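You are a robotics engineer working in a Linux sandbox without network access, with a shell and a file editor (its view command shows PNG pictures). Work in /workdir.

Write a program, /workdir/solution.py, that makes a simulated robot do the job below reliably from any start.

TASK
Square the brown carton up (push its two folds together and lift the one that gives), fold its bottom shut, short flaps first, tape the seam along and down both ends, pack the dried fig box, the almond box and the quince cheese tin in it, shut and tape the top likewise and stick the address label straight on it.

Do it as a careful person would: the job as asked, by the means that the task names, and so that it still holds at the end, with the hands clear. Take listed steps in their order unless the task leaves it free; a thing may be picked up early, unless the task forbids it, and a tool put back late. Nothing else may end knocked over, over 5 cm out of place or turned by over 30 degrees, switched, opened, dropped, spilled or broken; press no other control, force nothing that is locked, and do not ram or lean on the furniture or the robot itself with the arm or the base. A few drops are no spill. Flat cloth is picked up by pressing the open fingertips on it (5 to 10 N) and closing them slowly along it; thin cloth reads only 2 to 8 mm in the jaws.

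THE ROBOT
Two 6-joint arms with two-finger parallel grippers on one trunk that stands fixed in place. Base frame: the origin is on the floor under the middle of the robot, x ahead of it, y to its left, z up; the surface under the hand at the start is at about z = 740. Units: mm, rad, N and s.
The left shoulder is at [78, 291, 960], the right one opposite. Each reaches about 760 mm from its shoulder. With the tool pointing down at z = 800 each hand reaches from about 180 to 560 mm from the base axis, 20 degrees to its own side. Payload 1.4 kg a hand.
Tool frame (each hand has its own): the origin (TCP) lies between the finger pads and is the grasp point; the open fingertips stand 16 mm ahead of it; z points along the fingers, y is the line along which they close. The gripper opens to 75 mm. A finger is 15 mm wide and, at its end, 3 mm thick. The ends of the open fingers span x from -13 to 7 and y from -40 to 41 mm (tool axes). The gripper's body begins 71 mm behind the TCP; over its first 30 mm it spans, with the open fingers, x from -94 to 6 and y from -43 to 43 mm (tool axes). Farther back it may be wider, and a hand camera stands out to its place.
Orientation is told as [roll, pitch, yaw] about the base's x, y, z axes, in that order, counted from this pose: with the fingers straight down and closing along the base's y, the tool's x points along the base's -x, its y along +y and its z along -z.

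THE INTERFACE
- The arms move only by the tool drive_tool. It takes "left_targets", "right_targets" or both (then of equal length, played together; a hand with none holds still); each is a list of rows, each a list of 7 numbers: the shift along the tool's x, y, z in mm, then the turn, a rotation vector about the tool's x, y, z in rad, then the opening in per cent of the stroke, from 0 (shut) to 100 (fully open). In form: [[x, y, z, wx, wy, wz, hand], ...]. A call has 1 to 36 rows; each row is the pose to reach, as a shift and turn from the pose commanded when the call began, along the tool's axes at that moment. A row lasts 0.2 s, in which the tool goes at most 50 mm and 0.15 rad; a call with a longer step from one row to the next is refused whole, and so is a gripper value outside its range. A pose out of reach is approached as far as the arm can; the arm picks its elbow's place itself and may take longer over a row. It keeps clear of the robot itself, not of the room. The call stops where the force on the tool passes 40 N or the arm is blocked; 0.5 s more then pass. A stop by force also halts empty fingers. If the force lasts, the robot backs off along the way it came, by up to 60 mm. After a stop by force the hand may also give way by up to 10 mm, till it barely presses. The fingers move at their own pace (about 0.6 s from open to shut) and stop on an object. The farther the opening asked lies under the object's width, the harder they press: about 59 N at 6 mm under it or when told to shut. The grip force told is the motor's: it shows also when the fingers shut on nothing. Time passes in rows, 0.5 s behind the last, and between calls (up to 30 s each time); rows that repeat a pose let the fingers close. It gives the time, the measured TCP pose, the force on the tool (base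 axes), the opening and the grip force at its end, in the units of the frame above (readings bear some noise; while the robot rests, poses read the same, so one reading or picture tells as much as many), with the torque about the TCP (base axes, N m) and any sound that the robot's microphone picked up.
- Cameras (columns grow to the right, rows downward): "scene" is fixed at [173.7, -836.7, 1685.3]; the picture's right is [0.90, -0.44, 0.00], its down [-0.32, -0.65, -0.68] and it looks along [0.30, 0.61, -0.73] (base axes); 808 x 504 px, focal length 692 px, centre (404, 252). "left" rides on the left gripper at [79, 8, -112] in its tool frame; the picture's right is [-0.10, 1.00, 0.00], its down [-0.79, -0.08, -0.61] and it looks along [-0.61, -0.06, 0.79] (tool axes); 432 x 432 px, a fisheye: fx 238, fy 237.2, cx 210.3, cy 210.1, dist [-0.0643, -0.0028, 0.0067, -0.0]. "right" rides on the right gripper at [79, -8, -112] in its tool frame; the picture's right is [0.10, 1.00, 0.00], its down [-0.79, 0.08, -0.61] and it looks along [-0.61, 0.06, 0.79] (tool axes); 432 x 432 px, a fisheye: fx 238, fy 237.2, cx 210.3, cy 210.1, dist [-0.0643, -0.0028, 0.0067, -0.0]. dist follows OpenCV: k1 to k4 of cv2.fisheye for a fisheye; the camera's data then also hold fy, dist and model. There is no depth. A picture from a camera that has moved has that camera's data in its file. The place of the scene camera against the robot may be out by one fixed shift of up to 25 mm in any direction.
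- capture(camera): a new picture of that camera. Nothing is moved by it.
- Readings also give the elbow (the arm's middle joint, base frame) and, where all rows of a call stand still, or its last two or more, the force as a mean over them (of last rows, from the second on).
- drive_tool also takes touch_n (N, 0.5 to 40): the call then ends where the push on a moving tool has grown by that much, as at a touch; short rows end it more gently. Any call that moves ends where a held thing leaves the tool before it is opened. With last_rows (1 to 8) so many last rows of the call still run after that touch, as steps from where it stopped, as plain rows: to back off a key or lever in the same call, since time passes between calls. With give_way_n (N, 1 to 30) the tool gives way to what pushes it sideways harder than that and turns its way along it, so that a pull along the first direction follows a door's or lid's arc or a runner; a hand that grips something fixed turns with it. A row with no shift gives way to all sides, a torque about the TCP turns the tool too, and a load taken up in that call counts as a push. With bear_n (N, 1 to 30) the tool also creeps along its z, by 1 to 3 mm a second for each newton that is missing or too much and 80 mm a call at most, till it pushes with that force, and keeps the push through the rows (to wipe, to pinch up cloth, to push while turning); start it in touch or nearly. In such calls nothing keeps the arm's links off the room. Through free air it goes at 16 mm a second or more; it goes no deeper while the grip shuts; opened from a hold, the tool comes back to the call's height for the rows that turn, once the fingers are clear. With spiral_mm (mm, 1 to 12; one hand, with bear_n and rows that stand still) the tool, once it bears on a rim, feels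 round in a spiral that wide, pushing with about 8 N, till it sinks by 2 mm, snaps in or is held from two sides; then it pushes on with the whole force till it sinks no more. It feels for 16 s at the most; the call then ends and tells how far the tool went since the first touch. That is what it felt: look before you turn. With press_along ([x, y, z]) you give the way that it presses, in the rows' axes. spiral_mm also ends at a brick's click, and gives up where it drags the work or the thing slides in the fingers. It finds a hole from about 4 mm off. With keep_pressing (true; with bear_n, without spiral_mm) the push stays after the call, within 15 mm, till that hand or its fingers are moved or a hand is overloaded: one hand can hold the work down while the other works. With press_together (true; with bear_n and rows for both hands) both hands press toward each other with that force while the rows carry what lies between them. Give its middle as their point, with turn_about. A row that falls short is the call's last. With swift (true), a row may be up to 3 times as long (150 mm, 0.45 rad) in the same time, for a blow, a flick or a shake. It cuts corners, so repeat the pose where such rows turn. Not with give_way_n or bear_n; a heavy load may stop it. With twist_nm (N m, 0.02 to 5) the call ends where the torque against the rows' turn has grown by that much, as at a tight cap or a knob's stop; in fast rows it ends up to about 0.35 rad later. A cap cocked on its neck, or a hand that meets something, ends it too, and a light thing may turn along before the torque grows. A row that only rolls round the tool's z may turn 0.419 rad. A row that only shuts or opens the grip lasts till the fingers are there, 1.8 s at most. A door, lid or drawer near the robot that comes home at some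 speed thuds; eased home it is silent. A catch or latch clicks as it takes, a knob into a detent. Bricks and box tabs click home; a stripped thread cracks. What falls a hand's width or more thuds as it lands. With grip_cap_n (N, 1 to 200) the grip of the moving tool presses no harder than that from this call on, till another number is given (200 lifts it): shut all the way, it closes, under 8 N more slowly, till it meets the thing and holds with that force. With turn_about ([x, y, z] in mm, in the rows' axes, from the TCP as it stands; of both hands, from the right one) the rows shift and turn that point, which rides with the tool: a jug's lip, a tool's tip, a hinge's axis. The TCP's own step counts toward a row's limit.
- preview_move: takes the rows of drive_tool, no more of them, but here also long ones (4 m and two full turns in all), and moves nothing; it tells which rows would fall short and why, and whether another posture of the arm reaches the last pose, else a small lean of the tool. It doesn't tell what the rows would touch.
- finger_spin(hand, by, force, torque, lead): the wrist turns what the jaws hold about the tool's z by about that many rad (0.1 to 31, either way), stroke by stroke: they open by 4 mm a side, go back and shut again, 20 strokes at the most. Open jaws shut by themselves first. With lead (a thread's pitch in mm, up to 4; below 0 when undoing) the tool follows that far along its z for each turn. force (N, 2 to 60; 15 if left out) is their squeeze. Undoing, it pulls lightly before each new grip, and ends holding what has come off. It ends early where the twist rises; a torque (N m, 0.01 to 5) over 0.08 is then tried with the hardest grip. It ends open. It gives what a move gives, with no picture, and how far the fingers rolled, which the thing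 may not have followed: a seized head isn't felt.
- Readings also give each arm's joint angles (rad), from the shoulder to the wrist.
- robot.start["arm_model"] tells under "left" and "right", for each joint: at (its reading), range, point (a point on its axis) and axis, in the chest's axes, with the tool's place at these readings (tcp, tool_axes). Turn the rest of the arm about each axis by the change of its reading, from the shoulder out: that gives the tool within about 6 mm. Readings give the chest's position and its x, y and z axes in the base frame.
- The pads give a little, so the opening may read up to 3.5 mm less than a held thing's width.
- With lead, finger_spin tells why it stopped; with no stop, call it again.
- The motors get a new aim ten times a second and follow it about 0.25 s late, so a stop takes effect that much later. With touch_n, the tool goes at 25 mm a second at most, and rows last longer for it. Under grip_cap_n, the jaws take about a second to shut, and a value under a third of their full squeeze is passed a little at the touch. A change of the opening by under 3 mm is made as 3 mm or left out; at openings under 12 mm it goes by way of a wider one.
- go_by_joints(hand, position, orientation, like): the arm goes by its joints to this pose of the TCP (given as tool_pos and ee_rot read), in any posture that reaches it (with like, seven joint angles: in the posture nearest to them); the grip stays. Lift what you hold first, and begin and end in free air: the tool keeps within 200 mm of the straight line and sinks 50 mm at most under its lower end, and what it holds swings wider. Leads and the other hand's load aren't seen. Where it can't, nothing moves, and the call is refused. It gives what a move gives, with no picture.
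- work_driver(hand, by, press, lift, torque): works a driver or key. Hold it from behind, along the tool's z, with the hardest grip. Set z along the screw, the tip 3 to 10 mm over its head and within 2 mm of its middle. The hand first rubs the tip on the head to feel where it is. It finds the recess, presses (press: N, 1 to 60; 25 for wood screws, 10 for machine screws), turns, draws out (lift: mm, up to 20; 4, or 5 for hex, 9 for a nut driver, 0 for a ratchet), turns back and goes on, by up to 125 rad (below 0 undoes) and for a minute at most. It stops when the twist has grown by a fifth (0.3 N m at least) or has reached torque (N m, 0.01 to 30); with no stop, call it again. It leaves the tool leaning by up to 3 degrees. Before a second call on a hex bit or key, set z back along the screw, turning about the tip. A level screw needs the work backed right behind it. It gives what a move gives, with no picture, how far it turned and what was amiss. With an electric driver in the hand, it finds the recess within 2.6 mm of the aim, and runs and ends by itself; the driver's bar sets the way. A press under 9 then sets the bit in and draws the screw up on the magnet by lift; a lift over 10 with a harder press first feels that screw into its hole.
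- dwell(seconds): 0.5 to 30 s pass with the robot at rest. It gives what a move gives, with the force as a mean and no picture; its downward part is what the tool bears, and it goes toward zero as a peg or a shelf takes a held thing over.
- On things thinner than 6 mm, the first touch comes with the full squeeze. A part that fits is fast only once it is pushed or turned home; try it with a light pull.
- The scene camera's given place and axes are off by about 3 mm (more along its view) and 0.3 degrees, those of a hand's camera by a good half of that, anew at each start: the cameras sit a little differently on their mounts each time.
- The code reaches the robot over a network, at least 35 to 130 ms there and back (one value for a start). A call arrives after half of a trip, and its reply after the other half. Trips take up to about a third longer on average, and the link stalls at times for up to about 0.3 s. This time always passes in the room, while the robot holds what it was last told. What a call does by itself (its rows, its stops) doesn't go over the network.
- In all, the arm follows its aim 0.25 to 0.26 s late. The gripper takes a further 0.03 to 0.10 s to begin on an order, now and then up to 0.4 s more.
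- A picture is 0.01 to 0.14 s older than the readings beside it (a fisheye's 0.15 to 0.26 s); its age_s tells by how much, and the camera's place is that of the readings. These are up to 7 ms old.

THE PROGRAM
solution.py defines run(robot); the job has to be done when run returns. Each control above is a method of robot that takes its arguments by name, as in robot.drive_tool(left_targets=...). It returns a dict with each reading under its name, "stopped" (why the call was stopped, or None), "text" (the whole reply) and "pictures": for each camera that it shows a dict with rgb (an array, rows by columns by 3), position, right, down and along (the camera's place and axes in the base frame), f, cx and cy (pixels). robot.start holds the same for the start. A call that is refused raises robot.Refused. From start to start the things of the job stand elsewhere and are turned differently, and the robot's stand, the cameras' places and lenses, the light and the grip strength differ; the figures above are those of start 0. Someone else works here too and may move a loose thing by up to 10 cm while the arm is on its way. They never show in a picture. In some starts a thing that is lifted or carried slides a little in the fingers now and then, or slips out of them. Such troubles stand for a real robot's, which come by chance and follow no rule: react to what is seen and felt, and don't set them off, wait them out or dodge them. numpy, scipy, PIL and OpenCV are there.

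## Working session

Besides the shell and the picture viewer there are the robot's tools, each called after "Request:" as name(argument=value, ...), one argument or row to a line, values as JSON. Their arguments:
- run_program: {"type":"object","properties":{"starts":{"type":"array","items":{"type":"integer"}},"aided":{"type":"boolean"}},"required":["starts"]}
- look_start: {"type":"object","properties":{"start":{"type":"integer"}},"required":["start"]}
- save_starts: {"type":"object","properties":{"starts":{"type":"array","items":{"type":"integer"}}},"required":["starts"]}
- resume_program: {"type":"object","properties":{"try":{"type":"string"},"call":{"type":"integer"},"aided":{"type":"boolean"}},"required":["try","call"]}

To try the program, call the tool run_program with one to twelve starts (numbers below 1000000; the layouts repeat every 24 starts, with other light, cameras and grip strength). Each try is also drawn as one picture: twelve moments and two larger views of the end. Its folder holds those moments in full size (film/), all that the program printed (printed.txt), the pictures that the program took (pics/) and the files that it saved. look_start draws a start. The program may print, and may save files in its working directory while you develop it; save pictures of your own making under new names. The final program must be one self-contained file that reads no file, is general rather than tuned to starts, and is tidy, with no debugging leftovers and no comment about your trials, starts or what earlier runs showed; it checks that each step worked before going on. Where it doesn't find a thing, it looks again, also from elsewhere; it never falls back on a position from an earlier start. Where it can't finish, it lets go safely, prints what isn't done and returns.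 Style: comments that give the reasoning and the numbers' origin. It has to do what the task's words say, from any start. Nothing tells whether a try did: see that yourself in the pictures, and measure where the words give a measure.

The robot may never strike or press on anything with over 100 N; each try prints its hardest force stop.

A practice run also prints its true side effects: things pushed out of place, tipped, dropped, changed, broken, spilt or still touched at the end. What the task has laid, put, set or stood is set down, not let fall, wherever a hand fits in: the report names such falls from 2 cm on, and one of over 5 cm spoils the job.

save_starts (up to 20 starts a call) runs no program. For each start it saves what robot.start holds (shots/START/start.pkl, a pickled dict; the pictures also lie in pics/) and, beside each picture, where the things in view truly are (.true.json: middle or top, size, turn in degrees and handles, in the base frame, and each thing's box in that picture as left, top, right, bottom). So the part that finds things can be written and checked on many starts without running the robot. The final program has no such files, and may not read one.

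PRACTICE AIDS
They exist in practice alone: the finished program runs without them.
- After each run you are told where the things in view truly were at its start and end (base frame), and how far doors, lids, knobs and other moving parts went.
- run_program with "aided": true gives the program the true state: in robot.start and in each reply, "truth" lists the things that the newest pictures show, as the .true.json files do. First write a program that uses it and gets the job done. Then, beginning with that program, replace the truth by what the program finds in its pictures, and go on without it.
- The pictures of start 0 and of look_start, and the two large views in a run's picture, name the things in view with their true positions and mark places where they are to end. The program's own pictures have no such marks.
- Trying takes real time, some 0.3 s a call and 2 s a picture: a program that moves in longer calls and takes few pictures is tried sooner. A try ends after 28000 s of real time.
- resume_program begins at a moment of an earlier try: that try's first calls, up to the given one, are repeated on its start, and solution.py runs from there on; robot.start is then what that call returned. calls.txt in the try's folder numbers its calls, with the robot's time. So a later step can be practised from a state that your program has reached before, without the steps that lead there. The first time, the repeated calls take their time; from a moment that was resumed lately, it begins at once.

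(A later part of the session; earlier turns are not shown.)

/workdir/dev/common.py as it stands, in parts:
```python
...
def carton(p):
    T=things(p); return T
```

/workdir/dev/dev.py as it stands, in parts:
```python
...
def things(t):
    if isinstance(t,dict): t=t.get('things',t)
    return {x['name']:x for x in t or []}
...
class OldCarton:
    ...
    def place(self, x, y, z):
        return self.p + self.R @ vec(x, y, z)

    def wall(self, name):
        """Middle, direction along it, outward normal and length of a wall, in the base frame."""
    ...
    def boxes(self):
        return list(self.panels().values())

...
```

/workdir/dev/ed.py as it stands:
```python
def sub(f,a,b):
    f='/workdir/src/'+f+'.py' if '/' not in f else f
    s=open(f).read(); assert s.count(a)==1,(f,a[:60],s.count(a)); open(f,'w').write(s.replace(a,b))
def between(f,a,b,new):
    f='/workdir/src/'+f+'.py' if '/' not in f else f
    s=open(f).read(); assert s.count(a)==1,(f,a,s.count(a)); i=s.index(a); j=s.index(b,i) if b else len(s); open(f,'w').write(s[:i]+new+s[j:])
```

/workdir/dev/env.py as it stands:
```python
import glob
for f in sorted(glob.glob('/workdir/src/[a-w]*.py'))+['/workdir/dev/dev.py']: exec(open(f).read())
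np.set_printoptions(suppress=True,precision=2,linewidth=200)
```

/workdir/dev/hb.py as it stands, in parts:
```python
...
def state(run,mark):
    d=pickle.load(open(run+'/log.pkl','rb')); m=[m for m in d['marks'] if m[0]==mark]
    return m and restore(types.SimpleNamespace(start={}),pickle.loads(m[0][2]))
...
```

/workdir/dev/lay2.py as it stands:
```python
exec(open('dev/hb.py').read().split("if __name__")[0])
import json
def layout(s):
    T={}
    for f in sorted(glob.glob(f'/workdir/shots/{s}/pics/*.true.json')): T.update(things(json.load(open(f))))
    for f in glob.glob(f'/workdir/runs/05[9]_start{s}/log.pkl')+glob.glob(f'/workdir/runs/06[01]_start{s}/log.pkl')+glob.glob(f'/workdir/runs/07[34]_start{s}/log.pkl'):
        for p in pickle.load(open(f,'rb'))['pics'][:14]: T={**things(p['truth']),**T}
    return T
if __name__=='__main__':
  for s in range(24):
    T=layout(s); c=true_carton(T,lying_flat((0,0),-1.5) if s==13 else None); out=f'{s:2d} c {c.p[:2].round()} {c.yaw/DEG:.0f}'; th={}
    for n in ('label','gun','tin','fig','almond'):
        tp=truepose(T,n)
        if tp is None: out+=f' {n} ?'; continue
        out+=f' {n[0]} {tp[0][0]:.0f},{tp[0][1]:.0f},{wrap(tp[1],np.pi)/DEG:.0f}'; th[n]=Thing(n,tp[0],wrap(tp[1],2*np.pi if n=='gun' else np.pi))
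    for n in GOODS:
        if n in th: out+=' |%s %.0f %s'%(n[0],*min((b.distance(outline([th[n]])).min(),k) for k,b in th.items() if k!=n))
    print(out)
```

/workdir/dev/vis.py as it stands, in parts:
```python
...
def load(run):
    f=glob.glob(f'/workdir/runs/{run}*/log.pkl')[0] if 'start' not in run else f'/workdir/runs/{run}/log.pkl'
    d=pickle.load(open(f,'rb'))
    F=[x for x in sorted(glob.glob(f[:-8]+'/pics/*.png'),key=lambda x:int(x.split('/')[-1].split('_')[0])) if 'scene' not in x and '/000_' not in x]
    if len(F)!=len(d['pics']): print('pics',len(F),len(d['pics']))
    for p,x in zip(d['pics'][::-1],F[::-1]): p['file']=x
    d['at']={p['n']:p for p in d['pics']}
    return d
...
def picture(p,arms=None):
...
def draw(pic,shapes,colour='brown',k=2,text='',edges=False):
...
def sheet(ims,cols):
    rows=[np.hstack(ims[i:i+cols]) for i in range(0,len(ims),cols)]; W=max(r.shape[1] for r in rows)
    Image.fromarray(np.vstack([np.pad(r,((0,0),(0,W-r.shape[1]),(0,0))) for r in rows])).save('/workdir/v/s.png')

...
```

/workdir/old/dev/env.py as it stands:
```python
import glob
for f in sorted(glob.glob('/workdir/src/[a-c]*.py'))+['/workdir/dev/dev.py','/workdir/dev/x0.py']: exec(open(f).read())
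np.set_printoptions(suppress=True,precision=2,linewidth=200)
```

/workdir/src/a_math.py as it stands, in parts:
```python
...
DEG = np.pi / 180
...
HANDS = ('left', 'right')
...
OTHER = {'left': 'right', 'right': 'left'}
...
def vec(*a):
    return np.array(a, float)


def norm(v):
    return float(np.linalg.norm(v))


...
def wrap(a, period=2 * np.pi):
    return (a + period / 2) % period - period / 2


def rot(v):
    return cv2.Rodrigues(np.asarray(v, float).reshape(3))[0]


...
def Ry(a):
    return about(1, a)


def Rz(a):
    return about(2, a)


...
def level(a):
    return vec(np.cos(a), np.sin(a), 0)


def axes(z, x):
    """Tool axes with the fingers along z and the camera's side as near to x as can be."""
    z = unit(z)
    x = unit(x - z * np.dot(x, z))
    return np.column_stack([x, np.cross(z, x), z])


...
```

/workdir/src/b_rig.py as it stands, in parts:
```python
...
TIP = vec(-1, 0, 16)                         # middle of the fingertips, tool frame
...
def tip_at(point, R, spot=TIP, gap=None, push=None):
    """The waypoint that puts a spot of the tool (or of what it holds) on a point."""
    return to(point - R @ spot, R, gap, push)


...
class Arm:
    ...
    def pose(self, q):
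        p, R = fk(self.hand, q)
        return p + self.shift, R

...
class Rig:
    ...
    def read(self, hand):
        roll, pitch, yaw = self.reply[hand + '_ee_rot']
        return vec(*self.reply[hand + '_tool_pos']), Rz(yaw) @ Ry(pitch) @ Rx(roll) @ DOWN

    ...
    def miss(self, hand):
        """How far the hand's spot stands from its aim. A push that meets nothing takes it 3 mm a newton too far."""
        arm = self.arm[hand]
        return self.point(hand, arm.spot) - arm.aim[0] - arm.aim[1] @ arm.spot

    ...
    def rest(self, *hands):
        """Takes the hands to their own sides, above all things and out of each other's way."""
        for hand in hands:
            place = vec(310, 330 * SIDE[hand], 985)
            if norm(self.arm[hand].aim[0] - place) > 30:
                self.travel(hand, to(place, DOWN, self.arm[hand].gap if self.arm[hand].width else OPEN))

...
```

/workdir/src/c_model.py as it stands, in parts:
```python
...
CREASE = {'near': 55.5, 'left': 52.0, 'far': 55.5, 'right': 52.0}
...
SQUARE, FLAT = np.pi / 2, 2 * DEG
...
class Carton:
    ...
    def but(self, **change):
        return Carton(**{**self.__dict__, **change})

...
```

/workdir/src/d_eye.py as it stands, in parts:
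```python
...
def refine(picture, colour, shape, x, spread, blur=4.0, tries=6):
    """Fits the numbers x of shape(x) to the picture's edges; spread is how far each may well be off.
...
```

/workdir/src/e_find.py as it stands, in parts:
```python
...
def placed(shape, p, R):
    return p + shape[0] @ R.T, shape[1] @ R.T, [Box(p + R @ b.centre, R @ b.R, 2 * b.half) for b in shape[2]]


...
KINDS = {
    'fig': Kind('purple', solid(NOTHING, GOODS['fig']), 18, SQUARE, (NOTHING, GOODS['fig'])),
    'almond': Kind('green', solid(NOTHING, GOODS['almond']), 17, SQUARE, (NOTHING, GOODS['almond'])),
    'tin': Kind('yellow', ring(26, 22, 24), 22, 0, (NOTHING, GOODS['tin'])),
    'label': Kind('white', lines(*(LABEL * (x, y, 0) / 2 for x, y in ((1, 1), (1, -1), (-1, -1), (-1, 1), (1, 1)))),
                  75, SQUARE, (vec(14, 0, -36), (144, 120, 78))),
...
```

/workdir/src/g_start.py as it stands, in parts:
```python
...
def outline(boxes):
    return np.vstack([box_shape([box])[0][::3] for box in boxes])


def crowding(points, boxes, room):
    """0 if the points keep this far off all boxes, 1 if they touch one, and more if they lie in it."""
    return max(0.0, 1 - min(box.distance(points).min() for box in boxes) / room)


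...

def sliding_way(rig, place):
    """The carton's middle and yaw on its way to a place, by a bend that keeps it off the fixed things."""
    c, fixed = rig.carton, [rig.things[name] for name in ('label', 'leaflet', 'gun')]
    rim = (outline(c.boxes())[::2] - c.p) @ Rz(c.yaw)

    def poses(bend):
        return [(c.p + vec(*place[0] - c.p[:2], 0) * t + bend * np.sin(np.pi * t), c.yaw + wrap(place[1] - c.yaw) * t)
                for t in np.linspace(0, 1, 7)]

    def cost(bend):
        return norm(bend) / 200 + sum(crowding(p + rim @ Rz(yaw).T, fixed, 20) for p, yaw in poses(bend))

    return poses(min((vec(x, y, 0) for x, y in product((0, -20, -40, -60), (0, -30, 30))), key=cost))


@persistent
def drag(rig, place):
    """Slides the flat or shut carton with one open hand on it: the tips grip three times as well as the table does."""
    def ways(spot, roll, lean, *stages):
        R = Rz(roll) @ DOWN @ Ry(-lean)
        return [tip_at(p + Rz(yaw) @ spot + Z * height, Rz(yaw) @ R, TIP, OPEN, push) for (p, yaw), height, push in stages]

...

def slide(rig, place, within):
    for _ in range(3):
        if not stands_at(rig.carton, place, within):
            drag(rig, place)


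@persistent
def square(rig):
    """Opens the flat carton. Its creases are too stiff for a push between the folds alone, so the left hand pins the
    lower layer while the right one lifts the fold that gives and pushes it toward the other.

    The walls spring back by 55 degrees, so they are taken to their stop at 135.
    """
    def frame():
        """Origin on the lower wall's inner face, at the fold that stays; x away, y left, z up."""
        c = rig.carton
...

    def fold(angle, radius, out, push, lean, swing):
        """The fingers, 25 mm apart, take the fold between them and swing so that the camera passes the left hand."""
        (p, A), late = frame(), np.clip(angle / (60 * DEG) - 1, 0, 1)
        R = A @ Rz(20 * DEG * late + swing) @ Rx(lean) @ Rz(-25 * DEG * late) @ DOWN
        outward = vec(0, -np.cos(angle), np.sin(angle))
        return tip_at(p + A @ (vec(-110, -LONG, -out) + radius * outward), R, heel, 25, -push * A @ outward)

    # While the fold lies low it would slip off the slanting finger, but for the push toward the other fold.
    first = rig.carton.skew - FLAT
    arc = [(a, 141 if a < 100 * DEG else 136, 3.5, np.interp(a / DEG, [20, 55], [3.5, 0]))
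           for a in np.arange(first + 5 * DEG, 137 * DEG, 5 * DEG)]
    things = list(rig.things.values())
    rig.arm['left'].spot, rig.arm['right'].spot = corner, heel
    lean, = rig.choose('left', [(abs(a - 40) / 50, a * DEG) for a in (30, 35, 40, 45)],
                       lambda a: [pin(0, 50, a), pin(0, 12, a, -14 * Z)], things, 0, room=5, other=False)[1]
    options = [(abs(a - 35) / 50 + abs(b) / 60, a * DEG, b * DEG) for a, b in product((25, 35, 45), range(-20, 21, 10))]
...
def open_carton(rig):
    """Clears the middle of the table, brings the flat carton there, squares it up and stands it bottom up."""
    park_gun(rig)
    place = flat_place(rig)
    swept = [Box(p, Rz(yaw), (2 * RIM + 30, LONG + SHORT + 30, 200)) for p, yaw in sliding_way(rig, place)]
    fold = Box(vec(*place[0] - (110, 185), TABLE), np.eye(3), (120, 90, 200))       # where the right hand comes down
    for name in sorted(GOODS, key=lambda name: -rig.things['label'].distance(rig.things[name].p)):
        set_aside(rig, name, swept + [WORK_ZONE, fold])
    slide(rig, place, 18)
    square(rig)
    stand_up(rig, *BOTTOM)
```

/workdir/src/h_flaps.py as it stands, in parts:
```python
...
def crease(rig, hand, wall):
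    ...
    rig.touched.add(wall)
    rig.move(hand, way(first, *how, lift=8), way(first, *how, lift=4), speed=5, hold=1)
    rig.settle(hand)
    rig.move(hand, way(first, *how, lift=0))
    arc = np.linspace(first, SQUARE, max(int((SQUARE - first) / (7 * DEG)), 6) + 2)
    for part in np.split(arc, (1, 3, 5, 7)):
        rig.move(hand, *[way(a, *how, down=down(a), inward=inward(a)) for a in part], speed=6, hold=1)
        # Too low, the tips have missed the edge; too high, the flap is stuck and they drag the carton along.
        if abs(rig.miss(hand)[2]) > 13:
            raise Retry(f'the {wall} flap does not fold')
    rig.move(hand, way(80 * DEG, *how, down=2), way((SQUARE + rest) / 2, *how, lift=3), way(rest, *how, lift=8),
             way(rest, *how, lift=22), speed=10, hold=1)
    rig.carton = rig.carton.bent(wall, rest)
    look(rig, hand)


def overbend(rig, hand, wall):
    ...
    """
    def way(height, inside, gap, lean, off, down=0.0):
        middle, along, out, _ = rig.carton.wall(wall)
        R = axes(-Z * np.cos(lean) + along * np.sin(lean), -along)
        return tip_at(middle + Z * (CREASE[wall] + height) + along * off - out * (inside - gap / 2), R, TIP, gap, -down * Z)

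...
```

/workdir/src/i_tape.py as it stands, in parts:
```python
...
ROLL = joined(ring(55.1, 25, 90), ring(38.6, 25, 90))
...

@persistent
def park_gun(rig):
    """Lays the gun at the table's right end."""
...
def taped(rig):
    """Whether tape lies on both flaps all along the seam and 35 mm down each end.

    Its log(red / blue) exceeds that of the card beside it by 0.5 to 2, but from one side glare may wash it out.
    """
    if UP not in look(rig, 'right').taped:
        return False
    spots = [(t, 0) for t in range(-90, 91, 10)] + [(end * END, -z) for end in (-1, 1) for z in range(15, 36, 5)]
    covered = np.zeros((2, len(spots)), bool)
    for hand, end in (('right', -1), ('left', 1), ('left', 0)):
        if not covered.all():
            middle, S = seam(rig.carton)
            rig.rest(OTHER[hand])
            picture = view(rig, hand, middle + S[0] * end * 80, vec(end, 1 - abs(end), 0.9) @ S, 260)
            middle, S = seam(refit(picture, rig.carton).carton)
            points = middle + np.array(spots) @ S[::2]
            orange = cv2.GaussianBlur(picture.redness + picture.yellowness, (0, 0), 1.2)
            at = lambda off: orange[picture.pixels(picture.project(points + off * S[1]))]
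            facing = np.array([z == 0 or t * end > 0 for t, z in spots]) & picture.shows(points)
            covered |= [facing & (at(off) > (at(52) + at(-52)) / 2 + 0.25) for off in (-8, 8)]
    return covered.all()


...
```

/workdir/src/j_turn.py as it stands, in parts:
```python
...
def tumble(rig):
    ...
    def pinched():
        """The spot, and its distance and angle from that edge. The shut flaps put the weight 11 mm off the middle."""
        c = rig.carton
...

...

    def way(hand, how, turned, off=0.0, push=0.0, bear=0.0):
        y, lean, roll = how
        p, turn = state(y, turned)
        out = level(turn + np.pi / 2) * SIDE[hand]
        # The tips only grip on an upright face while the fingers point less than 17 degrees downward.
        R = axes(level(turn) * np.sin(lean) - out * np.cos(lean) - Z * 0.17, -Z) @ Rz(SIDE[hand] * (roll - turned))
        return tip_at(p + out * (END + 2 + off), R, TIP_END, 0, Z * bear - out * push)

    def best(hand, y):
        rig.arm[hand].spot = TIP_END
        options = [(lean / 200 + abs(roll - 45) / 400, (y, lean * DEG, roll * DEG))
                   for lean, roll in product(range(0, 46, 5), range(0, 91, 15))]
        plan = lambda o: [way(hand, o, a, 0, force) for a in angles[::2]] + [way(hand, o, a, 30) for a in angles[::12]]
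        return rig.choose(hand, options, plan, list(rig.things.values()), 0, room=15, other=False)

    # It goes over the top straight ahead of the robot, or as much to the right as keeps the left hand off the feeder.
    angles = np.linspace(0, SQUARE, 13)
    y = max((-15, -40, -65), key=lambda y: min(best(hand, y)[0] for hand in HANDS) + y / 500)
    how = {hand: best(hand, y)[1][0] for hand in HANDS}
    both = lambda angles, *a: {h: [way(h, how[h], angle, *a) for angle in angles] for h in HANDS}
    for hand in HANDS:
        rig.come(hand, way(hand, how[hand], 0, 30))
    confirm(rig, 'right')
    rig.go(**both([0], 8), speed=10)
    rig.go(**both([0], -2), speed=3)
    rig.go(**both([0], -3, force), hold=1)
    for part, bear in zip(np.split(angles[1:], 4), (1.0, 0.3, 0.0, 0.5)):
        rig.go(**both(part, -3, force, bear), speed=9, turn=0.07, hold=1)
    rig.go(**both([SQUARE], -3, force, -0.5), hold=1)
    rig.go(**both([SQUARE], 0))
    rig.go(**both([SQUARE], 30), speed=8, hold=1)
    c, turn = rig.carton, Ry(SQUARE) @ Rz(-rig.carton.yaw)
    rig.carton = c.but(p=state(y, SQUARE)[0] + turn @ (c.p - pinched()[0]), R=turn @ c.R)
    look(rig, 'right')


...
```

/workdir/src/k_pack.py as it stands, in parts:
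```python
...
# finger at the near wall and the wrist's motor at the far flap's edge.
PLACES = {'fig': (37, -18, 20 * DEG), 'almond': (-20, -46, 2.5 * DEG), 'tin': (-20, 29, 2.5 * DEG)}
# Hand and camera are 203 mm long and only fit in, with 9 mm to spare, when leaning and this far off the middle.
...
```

```bash
cd /workdir && export OMP_NUM_THREADS=1 && python3 dev/lay2.py | cut -c1-125; grep -h -A14 "^tumble" runs/080_start{8,16,19}/log.txt | grep -E "choose|c=" | sed -E 's/ +/ /g' | cut -c1-90 | head -50
```

```text
 0 c [490. -80.] 0 l 595,250,0 g 548,-399,10 t 385,-335,-90 f 366,179,68 a 435,340,-50 |f 83 almond |a 57 label |t 7 gun
 1 c [403. -81.] 10 l 530,266,14 g 478,-329,25 t 252,-309,-74 f 284,257,46 a 436,194,87 |f 84 almond |a 14 label |t 29 gun
 2 c [475. -73.] 62 l 550,263,-4 g 516,-388,10 t 413,-243,77 f 366,202,60 a 463,255,82 |f 21 almond |a 0 label |t 72 gun
 3 c [ 459. -153.] -18 l 486,229,31 g 543,-482,25 t 338,-350,75 f 381,88,5 a 359,218,-49 |f 49 label |a 25 label |t 115 gun
 4 c [374. -79.] -15 l 572,267,20 g 541,-368,-4 t 297,-309,67 f 434,231,-65 a 365,349,23 |f 54 label |a 60 fig |t 23 gun
 5 c [ 533. -124.] 31 l 651,280,5 g 689,-371,-13 t 409,-233,89 f 426,212,-62 a 483,339,-1 |f 49 almond |a 49 fig |t 81 gun
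 6 c [ 490. -130.] 0 l 595,200,0 g 548,-449,10 t 385,-385,-90 f 353,113,-84 a 417,288,-80 |f 81 almond |a 81 fig |t 7 gun
 7 c [418. -51.] -6 l 542,301,-25 g 600,-356,5 t 341,-250,-82 f 354,251,77 a 325,392,-41 |f 40 almond |a 40 fig |t 58 gun
 8 c [490. -30.] 0 l 595,300,0 g 548,-349,10 t 385,-285,-90 f 466,405,14 a 386,232,-84 |f 36 label |a 92 fig |t 7 gun
 9 c [ 459. -101.] -1 l 593,296,0 g 630,-362,24 t 350,-302,81 f 446,145,-2 a 586,146,-34 |f 41 almond |a 41 fig |t 84 gun
10 c [ 363. -174.] 6 l 611,134,-5 g 611,-442,4 t 351,-393,80 f 484,162,-32 a 384,282,55 |f 15 label |a 74 fig |t 39 gun
11 c [457. -69.] 7 l 599,269,-2 gun ? t 313,-281,82 f 432,224,21 a 370,332,-76 |f 51 label |a 52 fig |t 444 fig
12 c [ 440. -130.] 0 l 545,200,0 gun ? t 335,-385,-90 f 420,107,-9 a 300,199,34 |f 20 label |a 65 fig |t 443 fig
13 c [446. -97.] -94 l 583,195,-17 g 496,-452,-14 t 321,-308,72 f 456,193,-76 a 374,364,57 |f 17 label |a 92 fig |t 15 gun
14 c [464. -73.] 9 l 737,228,-8 g 674,-326,28 t 422,-341,-66 f 506,194,38 a 583,325,-32 |f 71 almond |a 62 label |t 27 gun
15 c [490. -80.] 0 l 595,250,0 gun ? t 385,-335,-90 f 384,175,-37 a 428,347,-14 |f 100 label |a 72 label |t 433 fig
16 c [433. -53.] -21 l 495,300,0 gun ? t 285,-285,-90 f 405,229,-87 a 285,340,-10 |f 7 label |a 62 fig |t 442 fig
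17 c [ 490. -107.] -19 l 638,216,29 g 473,-445,12 t 336,-329,-78 f 412,169,-85 a 330,226,-88 |f 26 almond |a 27 fig |t 61 gun
18 c [472. -17.] 16 l 565,391,-34 gun ? t 307,-251,-59 f 408,274,-37 a 328,376,-17 |f 27 almond |a 27 fig |t 454 fig
19 c [470. -50.] -18 l 575,279,-14 gun ? t 392,-241,-82 f 418,212,-14 a 384,415,72 |f 33 label |a 119 fig |t 389 fig
20 c [414.   8.] -11 l 603,231,7 gun ? t 311,-310,87 f 347,316,75 a 505,294,-64 |f 86 almond |a -6 label |t 498 label
21 c [506. -55.] 32 l 631,281,-14 gun ? t 381,-275,-89 f 406,255,-26 a 493,441,-90 |f 100 label |a 84 label |t 459 fig
22 c [512. -53.] 30 l 631,255,31 gun ? t 378,-290,-80 f 455,219,-1 a 401,341,-88 |f 53 almond |a 53 fig |t 454 fig
23 c [461. -62.] 21 l 559,354,-20 gun ? t 339,-264,-63 f 345,255,-17 a 412,348,10 |f 42 almond |a 29 label |t 446 fig
 choose l 1.00 ((-15 20d 45d))
 choose r 1.00 ((-15 35d 45d))
 choose l 1.00 ((-40 15d 45d))
 choose r 1.00 ((-40 35d 45d))
 choose l 1.00 ((-65 10d 45d))
 choose r 1.00 ((-65 35d 45d))
 choose l 1.00 ((-15 20d 45d))
 choose r 1.00 ((-15 35d 45d))
 [#366 r] c=[444 -96 870] yaw 3.8 skew 88 UP n90 l90 f90 r90 m107 s0.83 | err [ 0 -1 -1] [
 choose r 1.00 (0d 0d -45d 1)
 [#379 r] c=[486 -14 818] yaw -0.1 skew 88 tilt 90 UP n90 l90 f90 r90 m153 s0.73 | err [-1
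 choose l 1.00 ((-15 20d 30d))
 choose r 1.00 ((-15 20d 45d))
 choose l 1.00 ((-40 15d 30d))
 choose r 1.00 ((-40 25d 45d))
 choose l 1.00 ((-65 15d 30d))
 choose r 1.00 ((-65 25d 45d))
 choose l 1.00 ((-15 20d 30d))
 choose r 1.00 ((-15 20d 45d))
 [#385 r] c=[484 -12 817] yaw 0.9 skew 88 tilt 90 UP n90 l90 f90 r90 m71 s0.76 | err [-2 3
 choose r 1.00 (0d 0d -45d 1)
 [#398 r] c=[458 -15 797] yaw -0.1 skew 88 tilt 179 UP n90 l90 f90 r90 m184 s0.76 | err [-
 choose l 1.00 ((-15 30d 45d))
 choose r 1.00 ((-15 35d 45d))
 choose l 1.00 ((-40 25d 45d))
 choose r 1.00 ((-40 35d 45d))
 choose l 1.00 ((-65 15d 45d))
 choose r 1.00 ((-65 35d 45d))
 choose l 1.00 ((-15 30d 45d))
 choose r 1.00 ((-15 35d 45d))
 [#377 r] c=[446 -92 869] yaw 5.0 skew 88 UP n90 l90 f90 r90 m97 s0.75 | err [-2 1 -2] [0.
 choose r 1.00 (0d 0d -45d 1)
 [#390 r] c=[487 -11 818] yaw -1.2 skew 88 tilt 90 UP n90 l90 f90 r90 m151 s0.71 | err [ 0
 choose l 0.62 ((-15 40d 30d))
 choose r 1.00 ((-15 20d 45d))
 choose l 0.96 ((-40 30d 15d))
 choose r 1.00 ((-40 25d 45d))
 choose l 1.00 ((-65 30d 15d))
 choose r 1.00 ((-65 30d 30d))
 choose l 0.96 ((-40 30d 15d))
 choose r 1.00 ((-40 25d 45d))
 [#396 r] c=[485 -9 818] yaw 1.0 skew 88 tilt 90 UP n90 l90 f90 r90 m58 s0.63 | err [-2 3 
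 choose r 1.00 (0d 0d 0d 1)
 [#410 r] c=[456 -41 796] yaw 0.7 skew 88 tilt 179 UP n90 l90 f90 r90 m177 s0.67 | err [ 0
 choose l 1.00 ((-15 20d 45d))
 choose r 1.00 ((-15 40d 45d))
 choose l 1.00 ((-40 15d 45d))
 choose r 1.00 ((-40 40d 45d))
 choose l 1.00 ((-65 15d 45d))
 choose r 1.00 ((-65 40d 45d))
```

```bash
cd /workdir && export OMP_NUM_THREADS=1 && python3 - <<'E'
exec(open('dev/ed.py').read())
# tumble: keep the swinging carton off the feeder
sub('j_turn','''    def way(hand, how, turned, off=0.0, push=0.0, bear=0.0):''','''    def tumbled(y, turned):
        c, (p, yaw) = rig.carton, state(y, turned)
        turn = Rz(yaw) @ Ry(turned) @ Rz(-c.yaw)
        return c.but(p=p + turn @ (c.p - pinched()[0]), R=turn @ c.R)

    def way(hand, how, turned, off=0.0, push=0.0, bear=0.0):''')
sub('j_turn','''    # It goes over the top straight ahead of the robot, or as much to the right as keeps the left hand off the feeder.
    angles = np.linspace(0, SQUARE, 13)
    y = max((-15, -40, -65), key=lambda y: min(best(hand, y)[0] for hand in HANDS) + y / 500)
''','''    # It goes over the top straight ahead of the robot, or as much to the right as keeps it and the left hand off the feeder.
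    angles = np.linspace(0, SQUARE, 13)
    swept = lambda y: outline([box for angle in angles[4:] for box in tumbled(y, angle).boxes()])
    y = max((-15, -40, -65, -90), key=lambda y: min(best(hand, y)[0] for hand in HANDS) + y / 500
            - crowding(swept(y), rig.things.values(), 20))
''')
sub('j_turn','''    c, turn = rig.carton, Ry(SQUARE) @ Rz(-rig.carton.yaw)
    rig.carton = c.but(p=state(y, SQUARE)[0] + turn @ (c.p - pinched()[0]), R=turn @ c.R)
''','''    rig.carton = tumbled(y, SQUARE)
''')
# drag: circles
between('g_start','def sliding_way','@persistent\ndef drag','''def sliding_way(rig, place):
    """The carton's middle and yaw on its way to a place, by a bend that keeps it off the fixed things.

    It only turns with the hand while it slides by some 3 mm a degree, so a way that is too short gets loops.
    """
    c, fixed = rig.carton, [rig.things[name] for name in ('label', 'leaflet', 'gun')]
    rim = (outline(c.boxes())[::2] - c.p) @ Rz(c.yaw)
    shift, turn, radius = vec(*place[0] - c.p[:2], 0), wrap(place[1] - c.yaw), 16
    loops = max(int(np.ceil((2.5 * abs(turn) / DEG - norm(shift)) / (2 * np.pi * radius))), 0)

    def poses(bend):
        return [(c.p + shift * t + bend * np.sin(np.pi * t) + radius * (level(2 * np.pi * loops * t) - X), c.yaw + turn * t)
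                for t in np.linspace(0, 1, 7 + 8 * loops)]

    def cost(bend):
        return norm(bend) / 200 + 7 * np.mean([crowding(p + rim @ Rz(yaw).T, fixed, 20) for p, yaw in poses(bend)])

    return poses(min((vec(x, y, 0) for x, y in product((0, -20, -40, -60), (0, -30, 30))), key=cost))


''')
sub('g_start','''def slide(rig, place, within):
    for _ in range(3):''','''def slide(rig, place, within):
    for _ in range(4):''')
sub('g_start','def square(rig):','def square(rig, place):')
sub('g_start','''    # While the fold lies low it would slip''','''    if rig.carton.skew < 30 * DEG:
        slide(rig, place, 18)
    # While the fold lies low it would slip''')
sub('g_start','''    slide(rig, place, 18)
    square(rig)''','''    square(rig, place)''')
# crease
sub('h_flaps','''        if abs(rig.miss(hand)[2]) > 13:''','''        if abs(rig.miss(hand)[2]) > 13 and part[-1] < arc[-1]:''')
# overbend
between('h_flaps','    def way(height, inside, gap, lean, off, down=0.0):','    rig.rest(OTHER[hand])\n    rig.arm[hand].spot = TIP\n','''    def way(height, inside, gap, lean, off, tilt, down=0.0):
        """lean is along the wall; the tilt toward the hand's own side gains reach up high."""
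        middle, along, out, _ = rig.carton.wall(wall)
        R = axes(-Z + along * np.tan(lean) - out * np.tan(np.interp(height, [-25, 62], [0, tilt])), -along)
        return tip_at(middle + Z * (CREASE[wall] + height) + along * off - out * (inside - gap / 2), R, TIP, gap, -down * Z)

    options = [(abs(lean - 4) / 100 + tilt / 80, lean * DEG, off, tilt * DEG)
               for lean, off, tilt in product(range(0, 21, 4), range(-40, -9, 5), (0, 5, 10, 15))]
    plan = lambda *o: [way(62, 38, 52, *o), way(15, 38, 52, *o, 5), way(-35, 38, 52, *o, 3)]
''')
# packing
sub('k_pack',"'almond': (-20, -46, 2.5 * DEG), 'tin': (-20, 29, 2.5 * DEG)","'almond': (-20, -53, 2.5 * DEG), 'tin': (-20, 31, 2.5 * DEG)")
E
python3 dev/places.py 0 '(440,452,464)' '(-106,-94,-82)' '(2,8)' short;  python3 dev/places.py 1 '(449,461,473)' '(-122,-110)' '(1,8)' short
```

```text
440 -106 2: crr 1.00 ob 0.99 crl 1.00 ob 0.83
440 -106 8: crr 1.00 ob 0.83 crl 1.00 ob 1.00
440 -94 2: crr 1.00 ob 1.00 crl 1.00 ob 0.91
440 -94 8: crr 1.00 ob 0.83 crl 1.00 ob 1.00
440 -82 2: crr 1.00 ob 1.00 crl 1.00 ob 1.00
440 -82 8: crr 1.00 ob 0.83 crl 1.00 ob 1.00
452 -106 2: crr 1.00 ob 0.83 crl 1.00 ob 0.83
452 -106 8: crr 1.00 ob 0.83 crl 1.00 ob 0.86
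452 -94 2: crr 1.00 ob 1.00 crl 1.00 ob 0.83
452 -94 8: crr 1.00 ob 0.81 crl 1.00 ob 1.00
452 -82 2: crr 1.00 ob 1.00 crl 1.00 ob 0.83
452 -82 8: crr 1.00 ob 0.83 crl 1.00 ob 1.00
464 -106 2: crr 1.00 ob 0.82 crl 1.00 ob 0.73
464 -106 8: crr 1.00 ob 0.73 crl 1.00 ob 0.83
464 -94 2: crr 1.00 ob 0.83 crl 1.00 ob 0.75
464 -94 8: crr 1.00 ob 0.73 crl 1.00 ob 0.83
464 -82 2: crr 1.00 ob 0.83 crl 1.00 ob 0.83
464 -82 8: crr 1.00 ob 0.72 crl 1.00 ob 0.95
449 -122 1: crr 1.00 ob 1.00 crl 1.00 ob 1.00
449 -122 8: crr 1.00 ob 1.00 crl 1.00 ob 1.00
449 -110 1: crr 1.00 ob 1.00 crl 1.00 ob 0.97
449 -110 8: crr 1.00 ob 1.00 crl 1.00 ob 1.00
461 -122 1: crr 1.00 ob 1.00 crl 1.00 ob 1.00
461 -122 8: crr 1.00 ob 1.00 crl 1.00 ob 1.00
461 -110 1: crr 1.00 ob 1.00 crl 1.00 ob 1.00
461 -110 8: crr 1.00 ob 1.00 crl 1.00 ob 0.97
473 -122 1: crr 1.00 ob 1.00 crl 1.00 ob 0.94
473 -122 8: crr 1.00 ob 1.00 crl 1.00 ob 1.00
473 -110 1: crr 1.00 ob 1.00 crl 1.00 ob 1.00
473 -110 8: crr 1.00 ob 1.00 crl 1.00 ob 1.00
```

```bash
cd /workdir && cat src/d_eye.py
```

```text
# ---------------------------------------------------------------- pictures

BINS = 12                     # directions that edges are sorted by


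class Picture:
    """A hand camera's picture. p and R are the camera's true place and its axes (right, down, along)."""

    def __init__(self, data, arm, reading, balls):
        self.data, self.arm, self.hand, self.reading, self.known = data, arm, arm.hand, reading, {}
        self.p, self.R = p, R = self.place(arm.offset, arm.shift, arm.eye)
        light = cv2.GaussianBlur(data['rgb'].astype(np.float32), (0, 0), 0.8)
        red, green, blue = np.moveaxis(np.log(light + 6), -1, 0)
        self.tone = np.log(light.mean(2) + 12)
        self.redness, self.yellowness, self.bright = red - green, green - blue, light.max(2)
        # What the arms hide, and the corners beyond the lens's circle, are left out.
        hidden = np.zeros(self.tone.shape, np.uint8)
        for centre, uv, radius in zip(balls[0] - p, self.project(balls[0]), balls[1]):
            if centre @ R[:, 2] > 0.35 * norm(centre) and norm(centre) > 1.5 * radius + 20:
                cv2.circle(hidden, tuple(uv.astype(int).tolist()), int(data['f'] * (1.3 * radius + 1.5) / norm(centre) + 1), 1, -1)
        v, u = np.indices(hidden.shape)
        self.free = ((cv2.morphologyEx(hidden, cv2.MORPH_CLOSE, np.ones((15, 15))) == 0)
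                     & (np.hypot(u - data['cx'], v - data['cy']) < 232))
        self.free[:3] = self.free[-3:] = self.free[:, :3] = self.free[:, -3:] = False

    def place(self, offset, shift, eye):
        """The camera's pose if the joints, the arm's base and the camera's mount are out by this much."""
        p, R = fk(self.hand, self.reading + offset)
        return p + shift + R @ (self.arm.fixing[0] + eye[:3]), R @ rot(eye[3:]) @ self.arm.fixing[1]

    def bend(self, angle):
        return angle * np.polyval([*self.data['dist'][::-1], 1], angle * angle)

    def project(self, points):
        v, d = (points - self.p) @ self.R, self.data
        aside = np.maximum(np.hypot(v[..., 0], v[..., 1]), 1e-6)
        scale = self.bend(np.arctan2(aside, v[..., 2])) / aside
        return v[..., :2] * scale[..., None] * (d['f'], d['fy']) + (d['cx'], d['cy'])

    def onto(self, uv, height):
        """Where the pixels' rays meet a level plane."""
        d, angles = self.data, np.linspace(0, 1.5, 300)
        xy = (uv - vec(d['cx'], d['cy'])) / (d['f'], d['fy'])
        aside = np.maximum(np.linalg.norm(xy, axis=-1, keepdims=True), 1e-9)
        angle = np.interp(aside, self.bend(angles), angles)
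        rays = np.concatenate([xy / aside * np.sin(angle), np.cos(angle)], -1) @ self.R.T
        return self.p + rays * (height - self.p[2]) / np.minimum(rays[..., 2:], -0.05)

    def pixels(self, uv):
        return tuple(np.clip((uv[..., i] + 0.5).astype(int), 0, self.free.shape[1 - i] - 1) for i in (1, 0))

    def shows(self, points):
        return self.free[self.pixels(self.project(points))]

    def mask(self, colour):
        """The limits lie midway between the things' colours under many lights; the browns go by the table's own."""
        a, b = self.redness, self.yellowness
        red, yellow, bright = self.arm.wood
        gain = self.bright / bright
        return self.free & {
            'brown': lambda: (a > 0.05) & (a < 0.62) & (b > 0.17),
            'wood': lambda: (a > 0.55 * red) & (b > 0.4 * yellow),
            'card': lambda: (a > 0.45 * red) & (a < red) & (b > 0.5 * yellow) & (b < 0.92 * yellow) & (gain > 1.35),
            'yellow': lambda: (a > 0.05) & (a < red + 0.04) & (b > 0.8 * yellow) & (gain > 1.85),
            'green': lambda: (a < -0.03) & (b > 0.3),
            'purple': lambda: (a > 0.15) & (b < -0.15),
            'red': lambda: (a > 0.62) & (b > -0.1) & (b < a - 0.2),
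            'white': lambda: (a > -0.2) & (a < 0.55 * red) & (b > -0.2) & (b < 0.5 * yellow) & (gain > 1.15)}[colour]()

    def table_colour(self):
        """In a view of the table, the wood is the darker part of what is brown."""
        brown = self.mask('brown')
        low, high = np.percentile(self.bright[brown], (15, 45)) if brown.any() else (0, 0)
        wood = brown & (self.bright >= low) & (self.bright <= high)
        return [np.median(layer[wood]) for layer in (self.redness, self.yellowness, self.bright)] if wood.any() else self.arm.wood

    def blobs(self, colour):
        """Outlines of the patches of one colour, the largest first."""
        mask = cv2.morphologyEx(self.mask(colour).astype(np.uint8), cv2.MORPH_CLOSE, np.ones((3, 3)))
        outlines = cv2.findContours(mask, cv2.RETR_EXTERNAL, cv2.CHAIN_APPROX_NONE)[0]
        return sorted((o for o in outlines if cv2.contourArea(o) > 60), key=cv2.contourArea, reverse=True)

    def edges(self, colour):
        """The edge points beside a colour, and for each direction and pixel the nearest of them."""
        if colour not in self.known:
            self.known[colour] = self.find_edges(colour)
        return self.known[colour]

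    def find_edges(self, colour):
        layers = [self.tone] + [0.7 * cv2.GaussianBlur(c, (0, 0), 0.7) for c in (self.redness, 0.5 * self.yellowness)]
        slopes = np.array([[cv2.Sobel(c, cv2.CV_32F, i, 1 - i) / 8 for c in layers] for i in (1, 0)])
        du, dv = np.take_along_axis(slopes, np.hypot(*slopes).argmax(0)[None, None], 1)[:, 0]
        steep = np.hypot(du, dv)
        grain = max(float(np.median(steep[self.mask('brown') | (steep == steep.min())])), 0.005)
        ridge = cv2.Canny((du * 2e4).astype(np.int16), (dv * 2e4).astype(np.int16), 4e4 * grain, 7e4 * grain, L2gradient=True)
        if colour in ('brown', 'yellow'):
            beside = cv2.dilate(self.mask(colour).astype(np.uint8), np.ones((5, 5)))
        else:                 # only the patches' outlines count, not the print on them
            beside = cv2.drawContours(np.zeros_like(ridge), self.blobs(colour), -1, 1, 4)
        v, u = np.nonzero((ridge > 0) & (beside > 0) & self.free)
        across = np.column_stack([du[v, u], dv[v, u]]) / steep[v, u, None]
        before, after = (ndimage.map_coordinates(steep, [v + s * across[:, 1], u + s * across[:, 0]], order=1) for s in (-1, 1))
        peak = np.clip((after - before) / np.maximum(4 * steep[v, u] - 2 * (before + after), 1e-6), -0.7, 0.7)
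        spots = np.vstack([(-1e3, -1e3), np.column_stack([u, v]) + across * peak[:, None]])
        nearest = np.zeros((BINS,) + ridge.shape, np.int32)
        for k in range(BINS):
            members = np.nonzero(abs(wrap(np.arctan2(across[:, 1], across[:, 0]) - k * np.pi / BINS, np.pi)) < 0.33)[0]
            sheet = np.ones_like(ridge)
            sheet[v[members], u[members]] = 0
            labels = cv2.distanceTransformWithLabels(sheet, cv2.DIST_L2, 5, labelType=cv2.DIST_LABEL_PIXEL)[1]
            nearest[k] = np.r_[0, members + 1][labels]
        return spots, nearest

    def misses(self, colour, uv, normal):
        """From each pixel to the nearest edge of its direction: the way across the edge, and the squared distance."""
        spots, nearest = self.edges(colour)
        bins = np.round(np.arctan2(normal[..., 1], normal[..., 0]) * BINS / np.pi).astype(int) % BINS
        way = spots[nearest[(bins, *self.pixels(uv))]] - uv
        across = way[..., 0] * normal[..., 0] + way[..., 1] * normal[..., 1]
        return across, 0.85 * across ** 2 + 0.15 * (way[..., 0] ** 2 + way[..., 1] ** 2)

    def trace(self, points, tangents):
        """Pixels of edge points, the edges' normals there, and weights that are less for foreshortened edges."""
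        uv = self.project(points)
        step = self.project(points + 0.1 * tangents) - uv
        length = np.maximum(np.hypot(step[..., 0], step[..., 1]), 1e-9)
        return uv, step[..., ::-1] * (-1, 1) / length[..., None], np.minimum(length * 2, 1) * self.free[self.pixels(uv)]


def cast(origin, rays, boxes):
    """How far each ray goes till it meets a box, and that face's normal."""
    far, normal = np.full(len(rays), 1e4), np.zeros_like(rays)
    for box in boxes:
        o, d = (origin - box.centre) @ box.R, rays @ box.R + 1e-12
        enter = -o / d - box.half / abs(d)
        t = enter.max(1)
        hit = np.nonzero((t < (-o / d + box.half / abs(d)).min(1)) & (t > 0) & (t < far))[0]
        far[hit], normal[hit] = t[hit], box.R.T[enter[hit].argmax(1)]
    return far, normal


def visible(picture, colour, points, tangents, solids):
    """Which edge points show: those on the outline, and on the carton also where faces meet or overlap."""
    seen = picture.shows(points)
    if not solids:
        return seen
    index = np.nonzero(seen)[0]
    sight = points[index] - picture.p
    aside = np.cross(sight, tangents[index])
    aside *= 0.5 / np.maximum(np.linalg.norm(aside, axis=1, keepdims=True), 1e-9)
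    reach = np.linalg.norm(sight, axis=1)
    (a, face_a), (b, face_b) = (cast(picture.p, (sight + s * aside) / reach[:, None], solids) for s in (1, -1))
    edge = (abs((face_a * face_b).sum(1)) < 0.97) | (abs(a - b) > 5) if colour == 'brown' else abs(a - b) > 1e3
    seen[index] = edge & (abs(np.minimum(a, b) - reach) < 2) | (np.minimum(a, b) > 5e3)
    return seen


def box_shape(boxes):
    """A shape is its edge points, the steps between them, and the solids that hide some of them."""
    points, tangents = [], []
    for box in boxes:
        for axis in np.nonzero(box.half > 5)[0]:
            count = int(box.half[axis] / 3.5)
            ends = box.half * np.roll([(0, 1, 1), (0, 1, -1), (0, -1, 1), (0, -1, -1)], axis, 1) @ box.R.T
            step = box.R[:, axis] * 2 * box.half[axis] / count
            points.append((box.centre + ends[:, None] + np.outer(np.arange(count) + (1 - count) / 2, step)).reshape(-1, 3))
            tangents.append(np.broadcast_to(step, (4 * count, 3)))
    return np.vstack(points), np.vstack(tangents), boxes


def sweep(picture, colour, shape, pivot, reach, turn, step, count=3):
    """The best few shifts on the table and turns about the pivot, of a grid that goes this far each way."""
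    points, tangents, solids = shape
    seen = np.nonzero(visible(picture, colour, points, tangents, solids) | ~picture.shows(points) & (reach > 60))[0]
    seen = seen[::len(seen) // 90 + 1]
    points, tangents = points[seen] - pivot, tangents[seen]
    if len(seen) < 5:
        return [np.zeros(3)]
    line = np.arange(-(reach // step), reach // step + 1) * step
    shifts = np.array([(x, y, 0) for x in line for y in line])
    yaws = np.linspace(-turn, turn, 2 * int(turn * np.linalg.norm(points[:, :2], axis=1).mean() / step / 1.4) + 1)
    blur = 0.6 * step * picture.data['f'] / norm(pivot - picture.p)
    scores = []
    for yaw in yaws * (len(yaws) > 1):
        uv, normal, weight = picture.trace(pivot + points @ Rz(yaw).T + shifts[:, None], tangents @ Rz(yaw).T)
        scores.append((weight * (np.exp(-picture.misses(colour, uv, normal)[1] / (2 * blur ** 2)) - 0.25)).sum(1))
    scores = np.reshape(scores, (len(yaws), len(line), len(line)))
    peaks = np.argwhere(scores == ndimage.maximum_filter(scores, 3))
    peaks = peaks[np.argsort(-scores[tuple(peaks.T)])[:count]]
    return [vec(line[i], line[j], yaws[k] * (len(yaws) > 1)) for k, i, j in peaks]


def refine(picture, colour, shape, x, spread, blur=4.0, tries=6):
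    """Fits the numbers x of shape(x) to the picture's edges; spread is how far each may well be off.

    Returns them with their covariance, the length of edge that was matched, and its share of all that should show.
    """
    x, spread, rng = np.array(x, float), np.asarray(spread, float), np.random.default_rng(0)
    moved = np.zeros(len(x))
    for blurs, count in ((np.geomspace(blur, 0.9, 7), tries), ((1.2, 0.9, 0.7, 0.7), 1)):
        points, tangents, solids = shape(x + moved * spread)
        seen = visible(picture, colour, points, tangents, solids)
        uv, normal, weight = picture.trace(points[seen], tangents[seen])
        slope = np.stack([picture.project(shape(x + (moved + e) * spread)[0][seen]) - uv
                          for e in np.eye(len(x)) * 0.01], -1) * 100
        pull = np.einsum('ni,nik->nk', normal, slope)
        # The boards' double edges can be mistaken for each other, so several nearby guesses are followed down.
        stiffness = np.maximum(np.sqrt((pull ** 2 * weight[:, None]).sum(0) / max(weight.sum(), 1)), 1e-9)
        steps = rng.normal(size=(count, len(x))) * np.minimum(0.6, blur / 2 / stiffness) * (np.arange(count) > 0)[:, None]
        for width in blurs:
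            across, miss = picture.misses(colour, uv + np.einsum('nik,ck->cni', slope, steps), normal)
            match = weight * np.exp(-miss / (2 * width ** 2))
            trust = match / (8 * width ** 2)              # neighbouring points do not err independently
            normals = np.einsum('cn,nj,nk->cjk', trust, pull, pull, optimize=True) + np.eye(len(x))
            steps = steps + np.linalg.solve(normals, ((trust * across) @ pull - moved - steps)[..., None])[..., 0]
        best = np.argmax(match.sum(1) / 8 - ((moved + steps) ** 2).sum(1) / 2)
        moved = moved + steps[best]
    matched = float(weight @ (miss[best] < 1.5))
    return Fit(x + moved * spread, np.linalg.inv(normals[best]) * np.outer(spread, spread), matched,
               matched / max(weight.sum(), 1))


class Fit:
    def __init__(self, x, covariance, matched, share):
        self.x, self.covariance, self.matched, self.share = x, covariance, matched, share
        self.score = matched * (1 - 0.3 / max(share, 1e-3))      # three edge points in ten match by chance
```

```bash
cd /workdir && export OMP_NUM_THREADS=1 && cat > dev/mg.py <<'E'
exec(open('/workdir/dev/vis.py').read())
import types
for run in sorted(sum([glob.glob(f'/workdir/runs/{a}*') for a in sys.argv[1:]],[])):
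    d=load(run.split('/')[-1]); out=[]
    for i,p in enumerate(d['pics']):
        name=p['arm']['holding']
        if name not in ('gun','fig','almond','tin') or (d['pics'][i-1]['n']==p['n']-1): continue
        pic=picture(p); arm=pic.arm; place,turn=arm.grip
        colour, shape = ('brown', ROLL) if name == 'gun' else (KINDS[name].colour, KINDS[name].shape)
        P,R=arm.pose(pic.reading+arm.offset)
        def seen(x):
            own = R @ rot(vec(0, x[3], 0)) @ turn.T
            return placed(shape, P + R @ x[:3] - own @ place, own)
        fit=max([refine(pic, colour, seen, (slide, 0, 0, 0), (6, 1.5, 3, 0.08), 12) for slide in (0, -12, 12, -24, 24)],key=lambda f:f.score)
        out.append(f"{name[:3]}#{p['n']} m{fit.matched:.0f} s{fit.share:.1f} {fit.x[0]:.0f},{fit.x[2]:.0f},{fit.x[3]/DEG:.0f}")
    print(run[-7:],' | '.join(out))
E
python3 dev/mg.py 080
```

```text
start10 gun#57 m0 s0.0 0,0,0 | tin#72 m5 s0.4 -1,-0,0 | fig#86 m32 s1.0 -4,2,1 | gun#330 m113 s1.0 -4,2,-1
start11 gun#64 m0 s0.0 0,0,0 | tin#79 m0 s0.0 -24,0,0 | fig#93 m28 s0.9 -6,2,2 | gun#302 m108 s1.0 1,2,-1 | gun#343 m106 s1.0 0,-1,-0 | fig#421 m13 s0.9 -3,-0,0 | alm#440 m22 s0.8 3,2,-1 | tin#475 m0 s0.0 12,0,-0 | gun#658 m0 s0.0 0,0,0
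start12 gun#57 m0 s0.0 0,0,0 | tin#71 m6 s0.4 -1,-0,0 | alm#85 m31 s1.0 -5,1,1 | fig#98 m31 s0.9 -2,2,1 | gun#304 m106 s1.0 -0,1,-2 | gun#346 m106 s1.0 -0,-1,-1 | fig#426 m13 s1.0 -1,0,-0 | alm#446 m21 s0.8 -0,1,0 | tin#480 m6 s0.4 -9,0,-0 | gun#652 m109 s1.0 0,2,-2 | gun#694 m109 s1.0 0,-1,-1 | gun#741 m105 s1.0 2,-0,-1 | gun#783 m108 s1.0 0,-2,-1 | gun#852 m0 s0.0 0,0,0
start13 gun#57 m0 s0.0 0,0,0 | tin#72 m5 s0.4 -1,-0,0 | fig#96 m14 s0.4 11,1,1 | gun#244 m0 s0.0 0,0,0
start15 gun#57 m0 s0.0 0,0,0 | tin#72 m5 s0.4 1,-0,0 | fig#86 m22 s0.9 -7,1,0 | alm#99 m25 s0.8 -7,3,3 | gun#315 m102 s1.0 2,1,-1 | gun#356 m105 s1.0 0,0,-3 | fig#444 m21 s0.6 -1,2,-3 | fig#457 m13 s1.0 -1,0,-1 | alm#476 m26 s0.9 1,2,0 | tin#510 m0 s0.0 12,0,0 | gun#662 m104 s1.0 1,-1,-1 | gun#704 m106 s1.0 1,-0,-4 | gun#744 m104 s1.0 -0,1,-0 | gun#786 m105 s1.0 0,-0,0 | gun#857 m4 s0.4 24,-0,-0
start16 gun#57 m0 s0.0 0,0,0 | tin#88 m7 s0.5 -0,-0,0 | fig#113 m29 s0.9 -9,1,0 | gun#313 m107 s1.0 0,0,-1 | gun#354 m103 s0.9 0,-1,-0 | fig#435 m13 s0.8 -1,0,0 | alm#455 m24 s1.0 -3,0,2 | tin#489 m6 s0.4 -3,-1,0 | gun#637 m108 s1.0 1,0,-1 | gun#680 m108 s1.0 0,-1,-0 | gun#749 m5 s0.4 24,0,-0
start17 gun#57 m5 s0.3 28,0,-0 | tin#71 m5 s0.4 -2,-0,0 | alm#85 m30 s1.0 -4,3,2 | fig#98 m30 s0.9 -8,3,1 | gun#328 m105 s1.0 -1,-1,-1 | gun#371 m105 s1.0 0,-1,-0 | fig#471 m24 s0.7 -9,1,1 | fig#484 m13 s1.0 -1,-0,0 | alm#504 m24 s0.9 -1,2,2 | tin#538 m5 s0.3 -6,1,-0 | gun#688 m110 s1.0 -1,1,-1 | gun#730 m111 s1.0 0,-1,-0 | gun#800 m4 s0.3 26,1,0
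start18 gun#57 m6 s0.4 29,1,1 | tin#87 m5 s0.3 2,0,-0 | alm#101 m29 s1.0 -5,1,2 | gun#325 m106 s1.0 -0,1,-2 | gun#366 m103 s1.0 -0,-1,-0 | fig#446 m5 s0.8 -25,1,0 | alm#465 m25 s1.0 -5,1,2 | tin#499 m8 s0.5 -0,-0,0 | gun#649 m110 s1.0 -0,2,-2 | gun#692 m110 s1.0 -0,-1,-1 | gun#759 m0 s0.0 0,0,0
start19 gun#57 m0 s0.0 0,0,0 | tin#71 m5 s0.4 1,0,-0 | fig#85 m35 s1.0 -0,1,1 | gun#306 m95 s0.9 2,-1,-1 | gun#347 m102 s1.0 0,-0,-0 | fig#428 m15 s1.0 -2,1,-1 | alm#447 m28 s1.0 -1,0,0 | tin#481 m8 s0.5 -1,-0,0 | gun#631 m99 s1.0 3,-3,-1 | gun#673 m101 s1.0 -0,-1,-1 | gun#744 m4 s0.4 24,0,0
_start2 gun#57 m0 s0.0 0,0,0 | tin#71 m6 s0.4 -0,-0,0 | fig#86 m10 s0.5 7,0,-3 | alm#109 m29 s1.0 -5,1,1 | gun#255 m0 s0.0 0,0,0
start20 gun#57 m0 s0.0 0,0,0 | tin#72 m6 s0.4 -1,-0,0 | alm#96 m13 s0.6 -0,1,-0 | gun#298 m109 s1.0 -0,5,-1 | gun#340 m107 s1.0 -0,-0,-0 | fig#421 m10 s0.6 3,-1,1 | alm#440 m18 s0.7 -6,1,0 | tin#474 m0 s0.0 -12,0,-0 | gun#631 m112 s1.0 0,5,-1 | gun#674 m113 s1.0 4,2,-11 | gun#743 m0 s0.0 0,0,0
_start8 gun#57 m0 s0.0 0,0,0 | tin#88 m5 s0.3 -0,-0,0 | fig#102 m37 s1.0 -4,3,1 | gun#302 m108 s1.0 2,1,-1 | gun#343 m108 s1.0 0,-0,-0 | fig#421 m8 s0.9 -4,-1,1 | alm#440 m24 s0.9 -2,3,-1 | tin#475 m5 s0.3 -4,-0,0 | gun#627 m110 s1.0 1,1,-1 | gun#670 m110 s1.0 0,-0,-0 | gun#739 m0 s0.0 0,0,0
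```

```bash
cd /workdir && export OMP_NUM_THREADS=1 && cat > /tmp/a.py <<'E'
exec(open('/workdir/dev/vis.py').read())
ims=[]
for s,n in ((11,475),(12,480),(16,489),(11,421),(18,446),(20,421)):
    d=load(f'080_start{s}'); p=d['at'][n]; name=p['arm']['holding']
    pic=picture(p); arm=pic.arm; place,turn=arm.grip; P,R=arm.pose(pic.reading+arm.offset); own=R@turn.T
    ims.append(draw(pic,[placed(KINDS[name].shape,P-own@place,own)],KINDS[name].colour,k=3,edges=True)[330:900,330:930])
sheet(ims,3)
E
python3 /tmp/a.py
```

```text
(no output)
```

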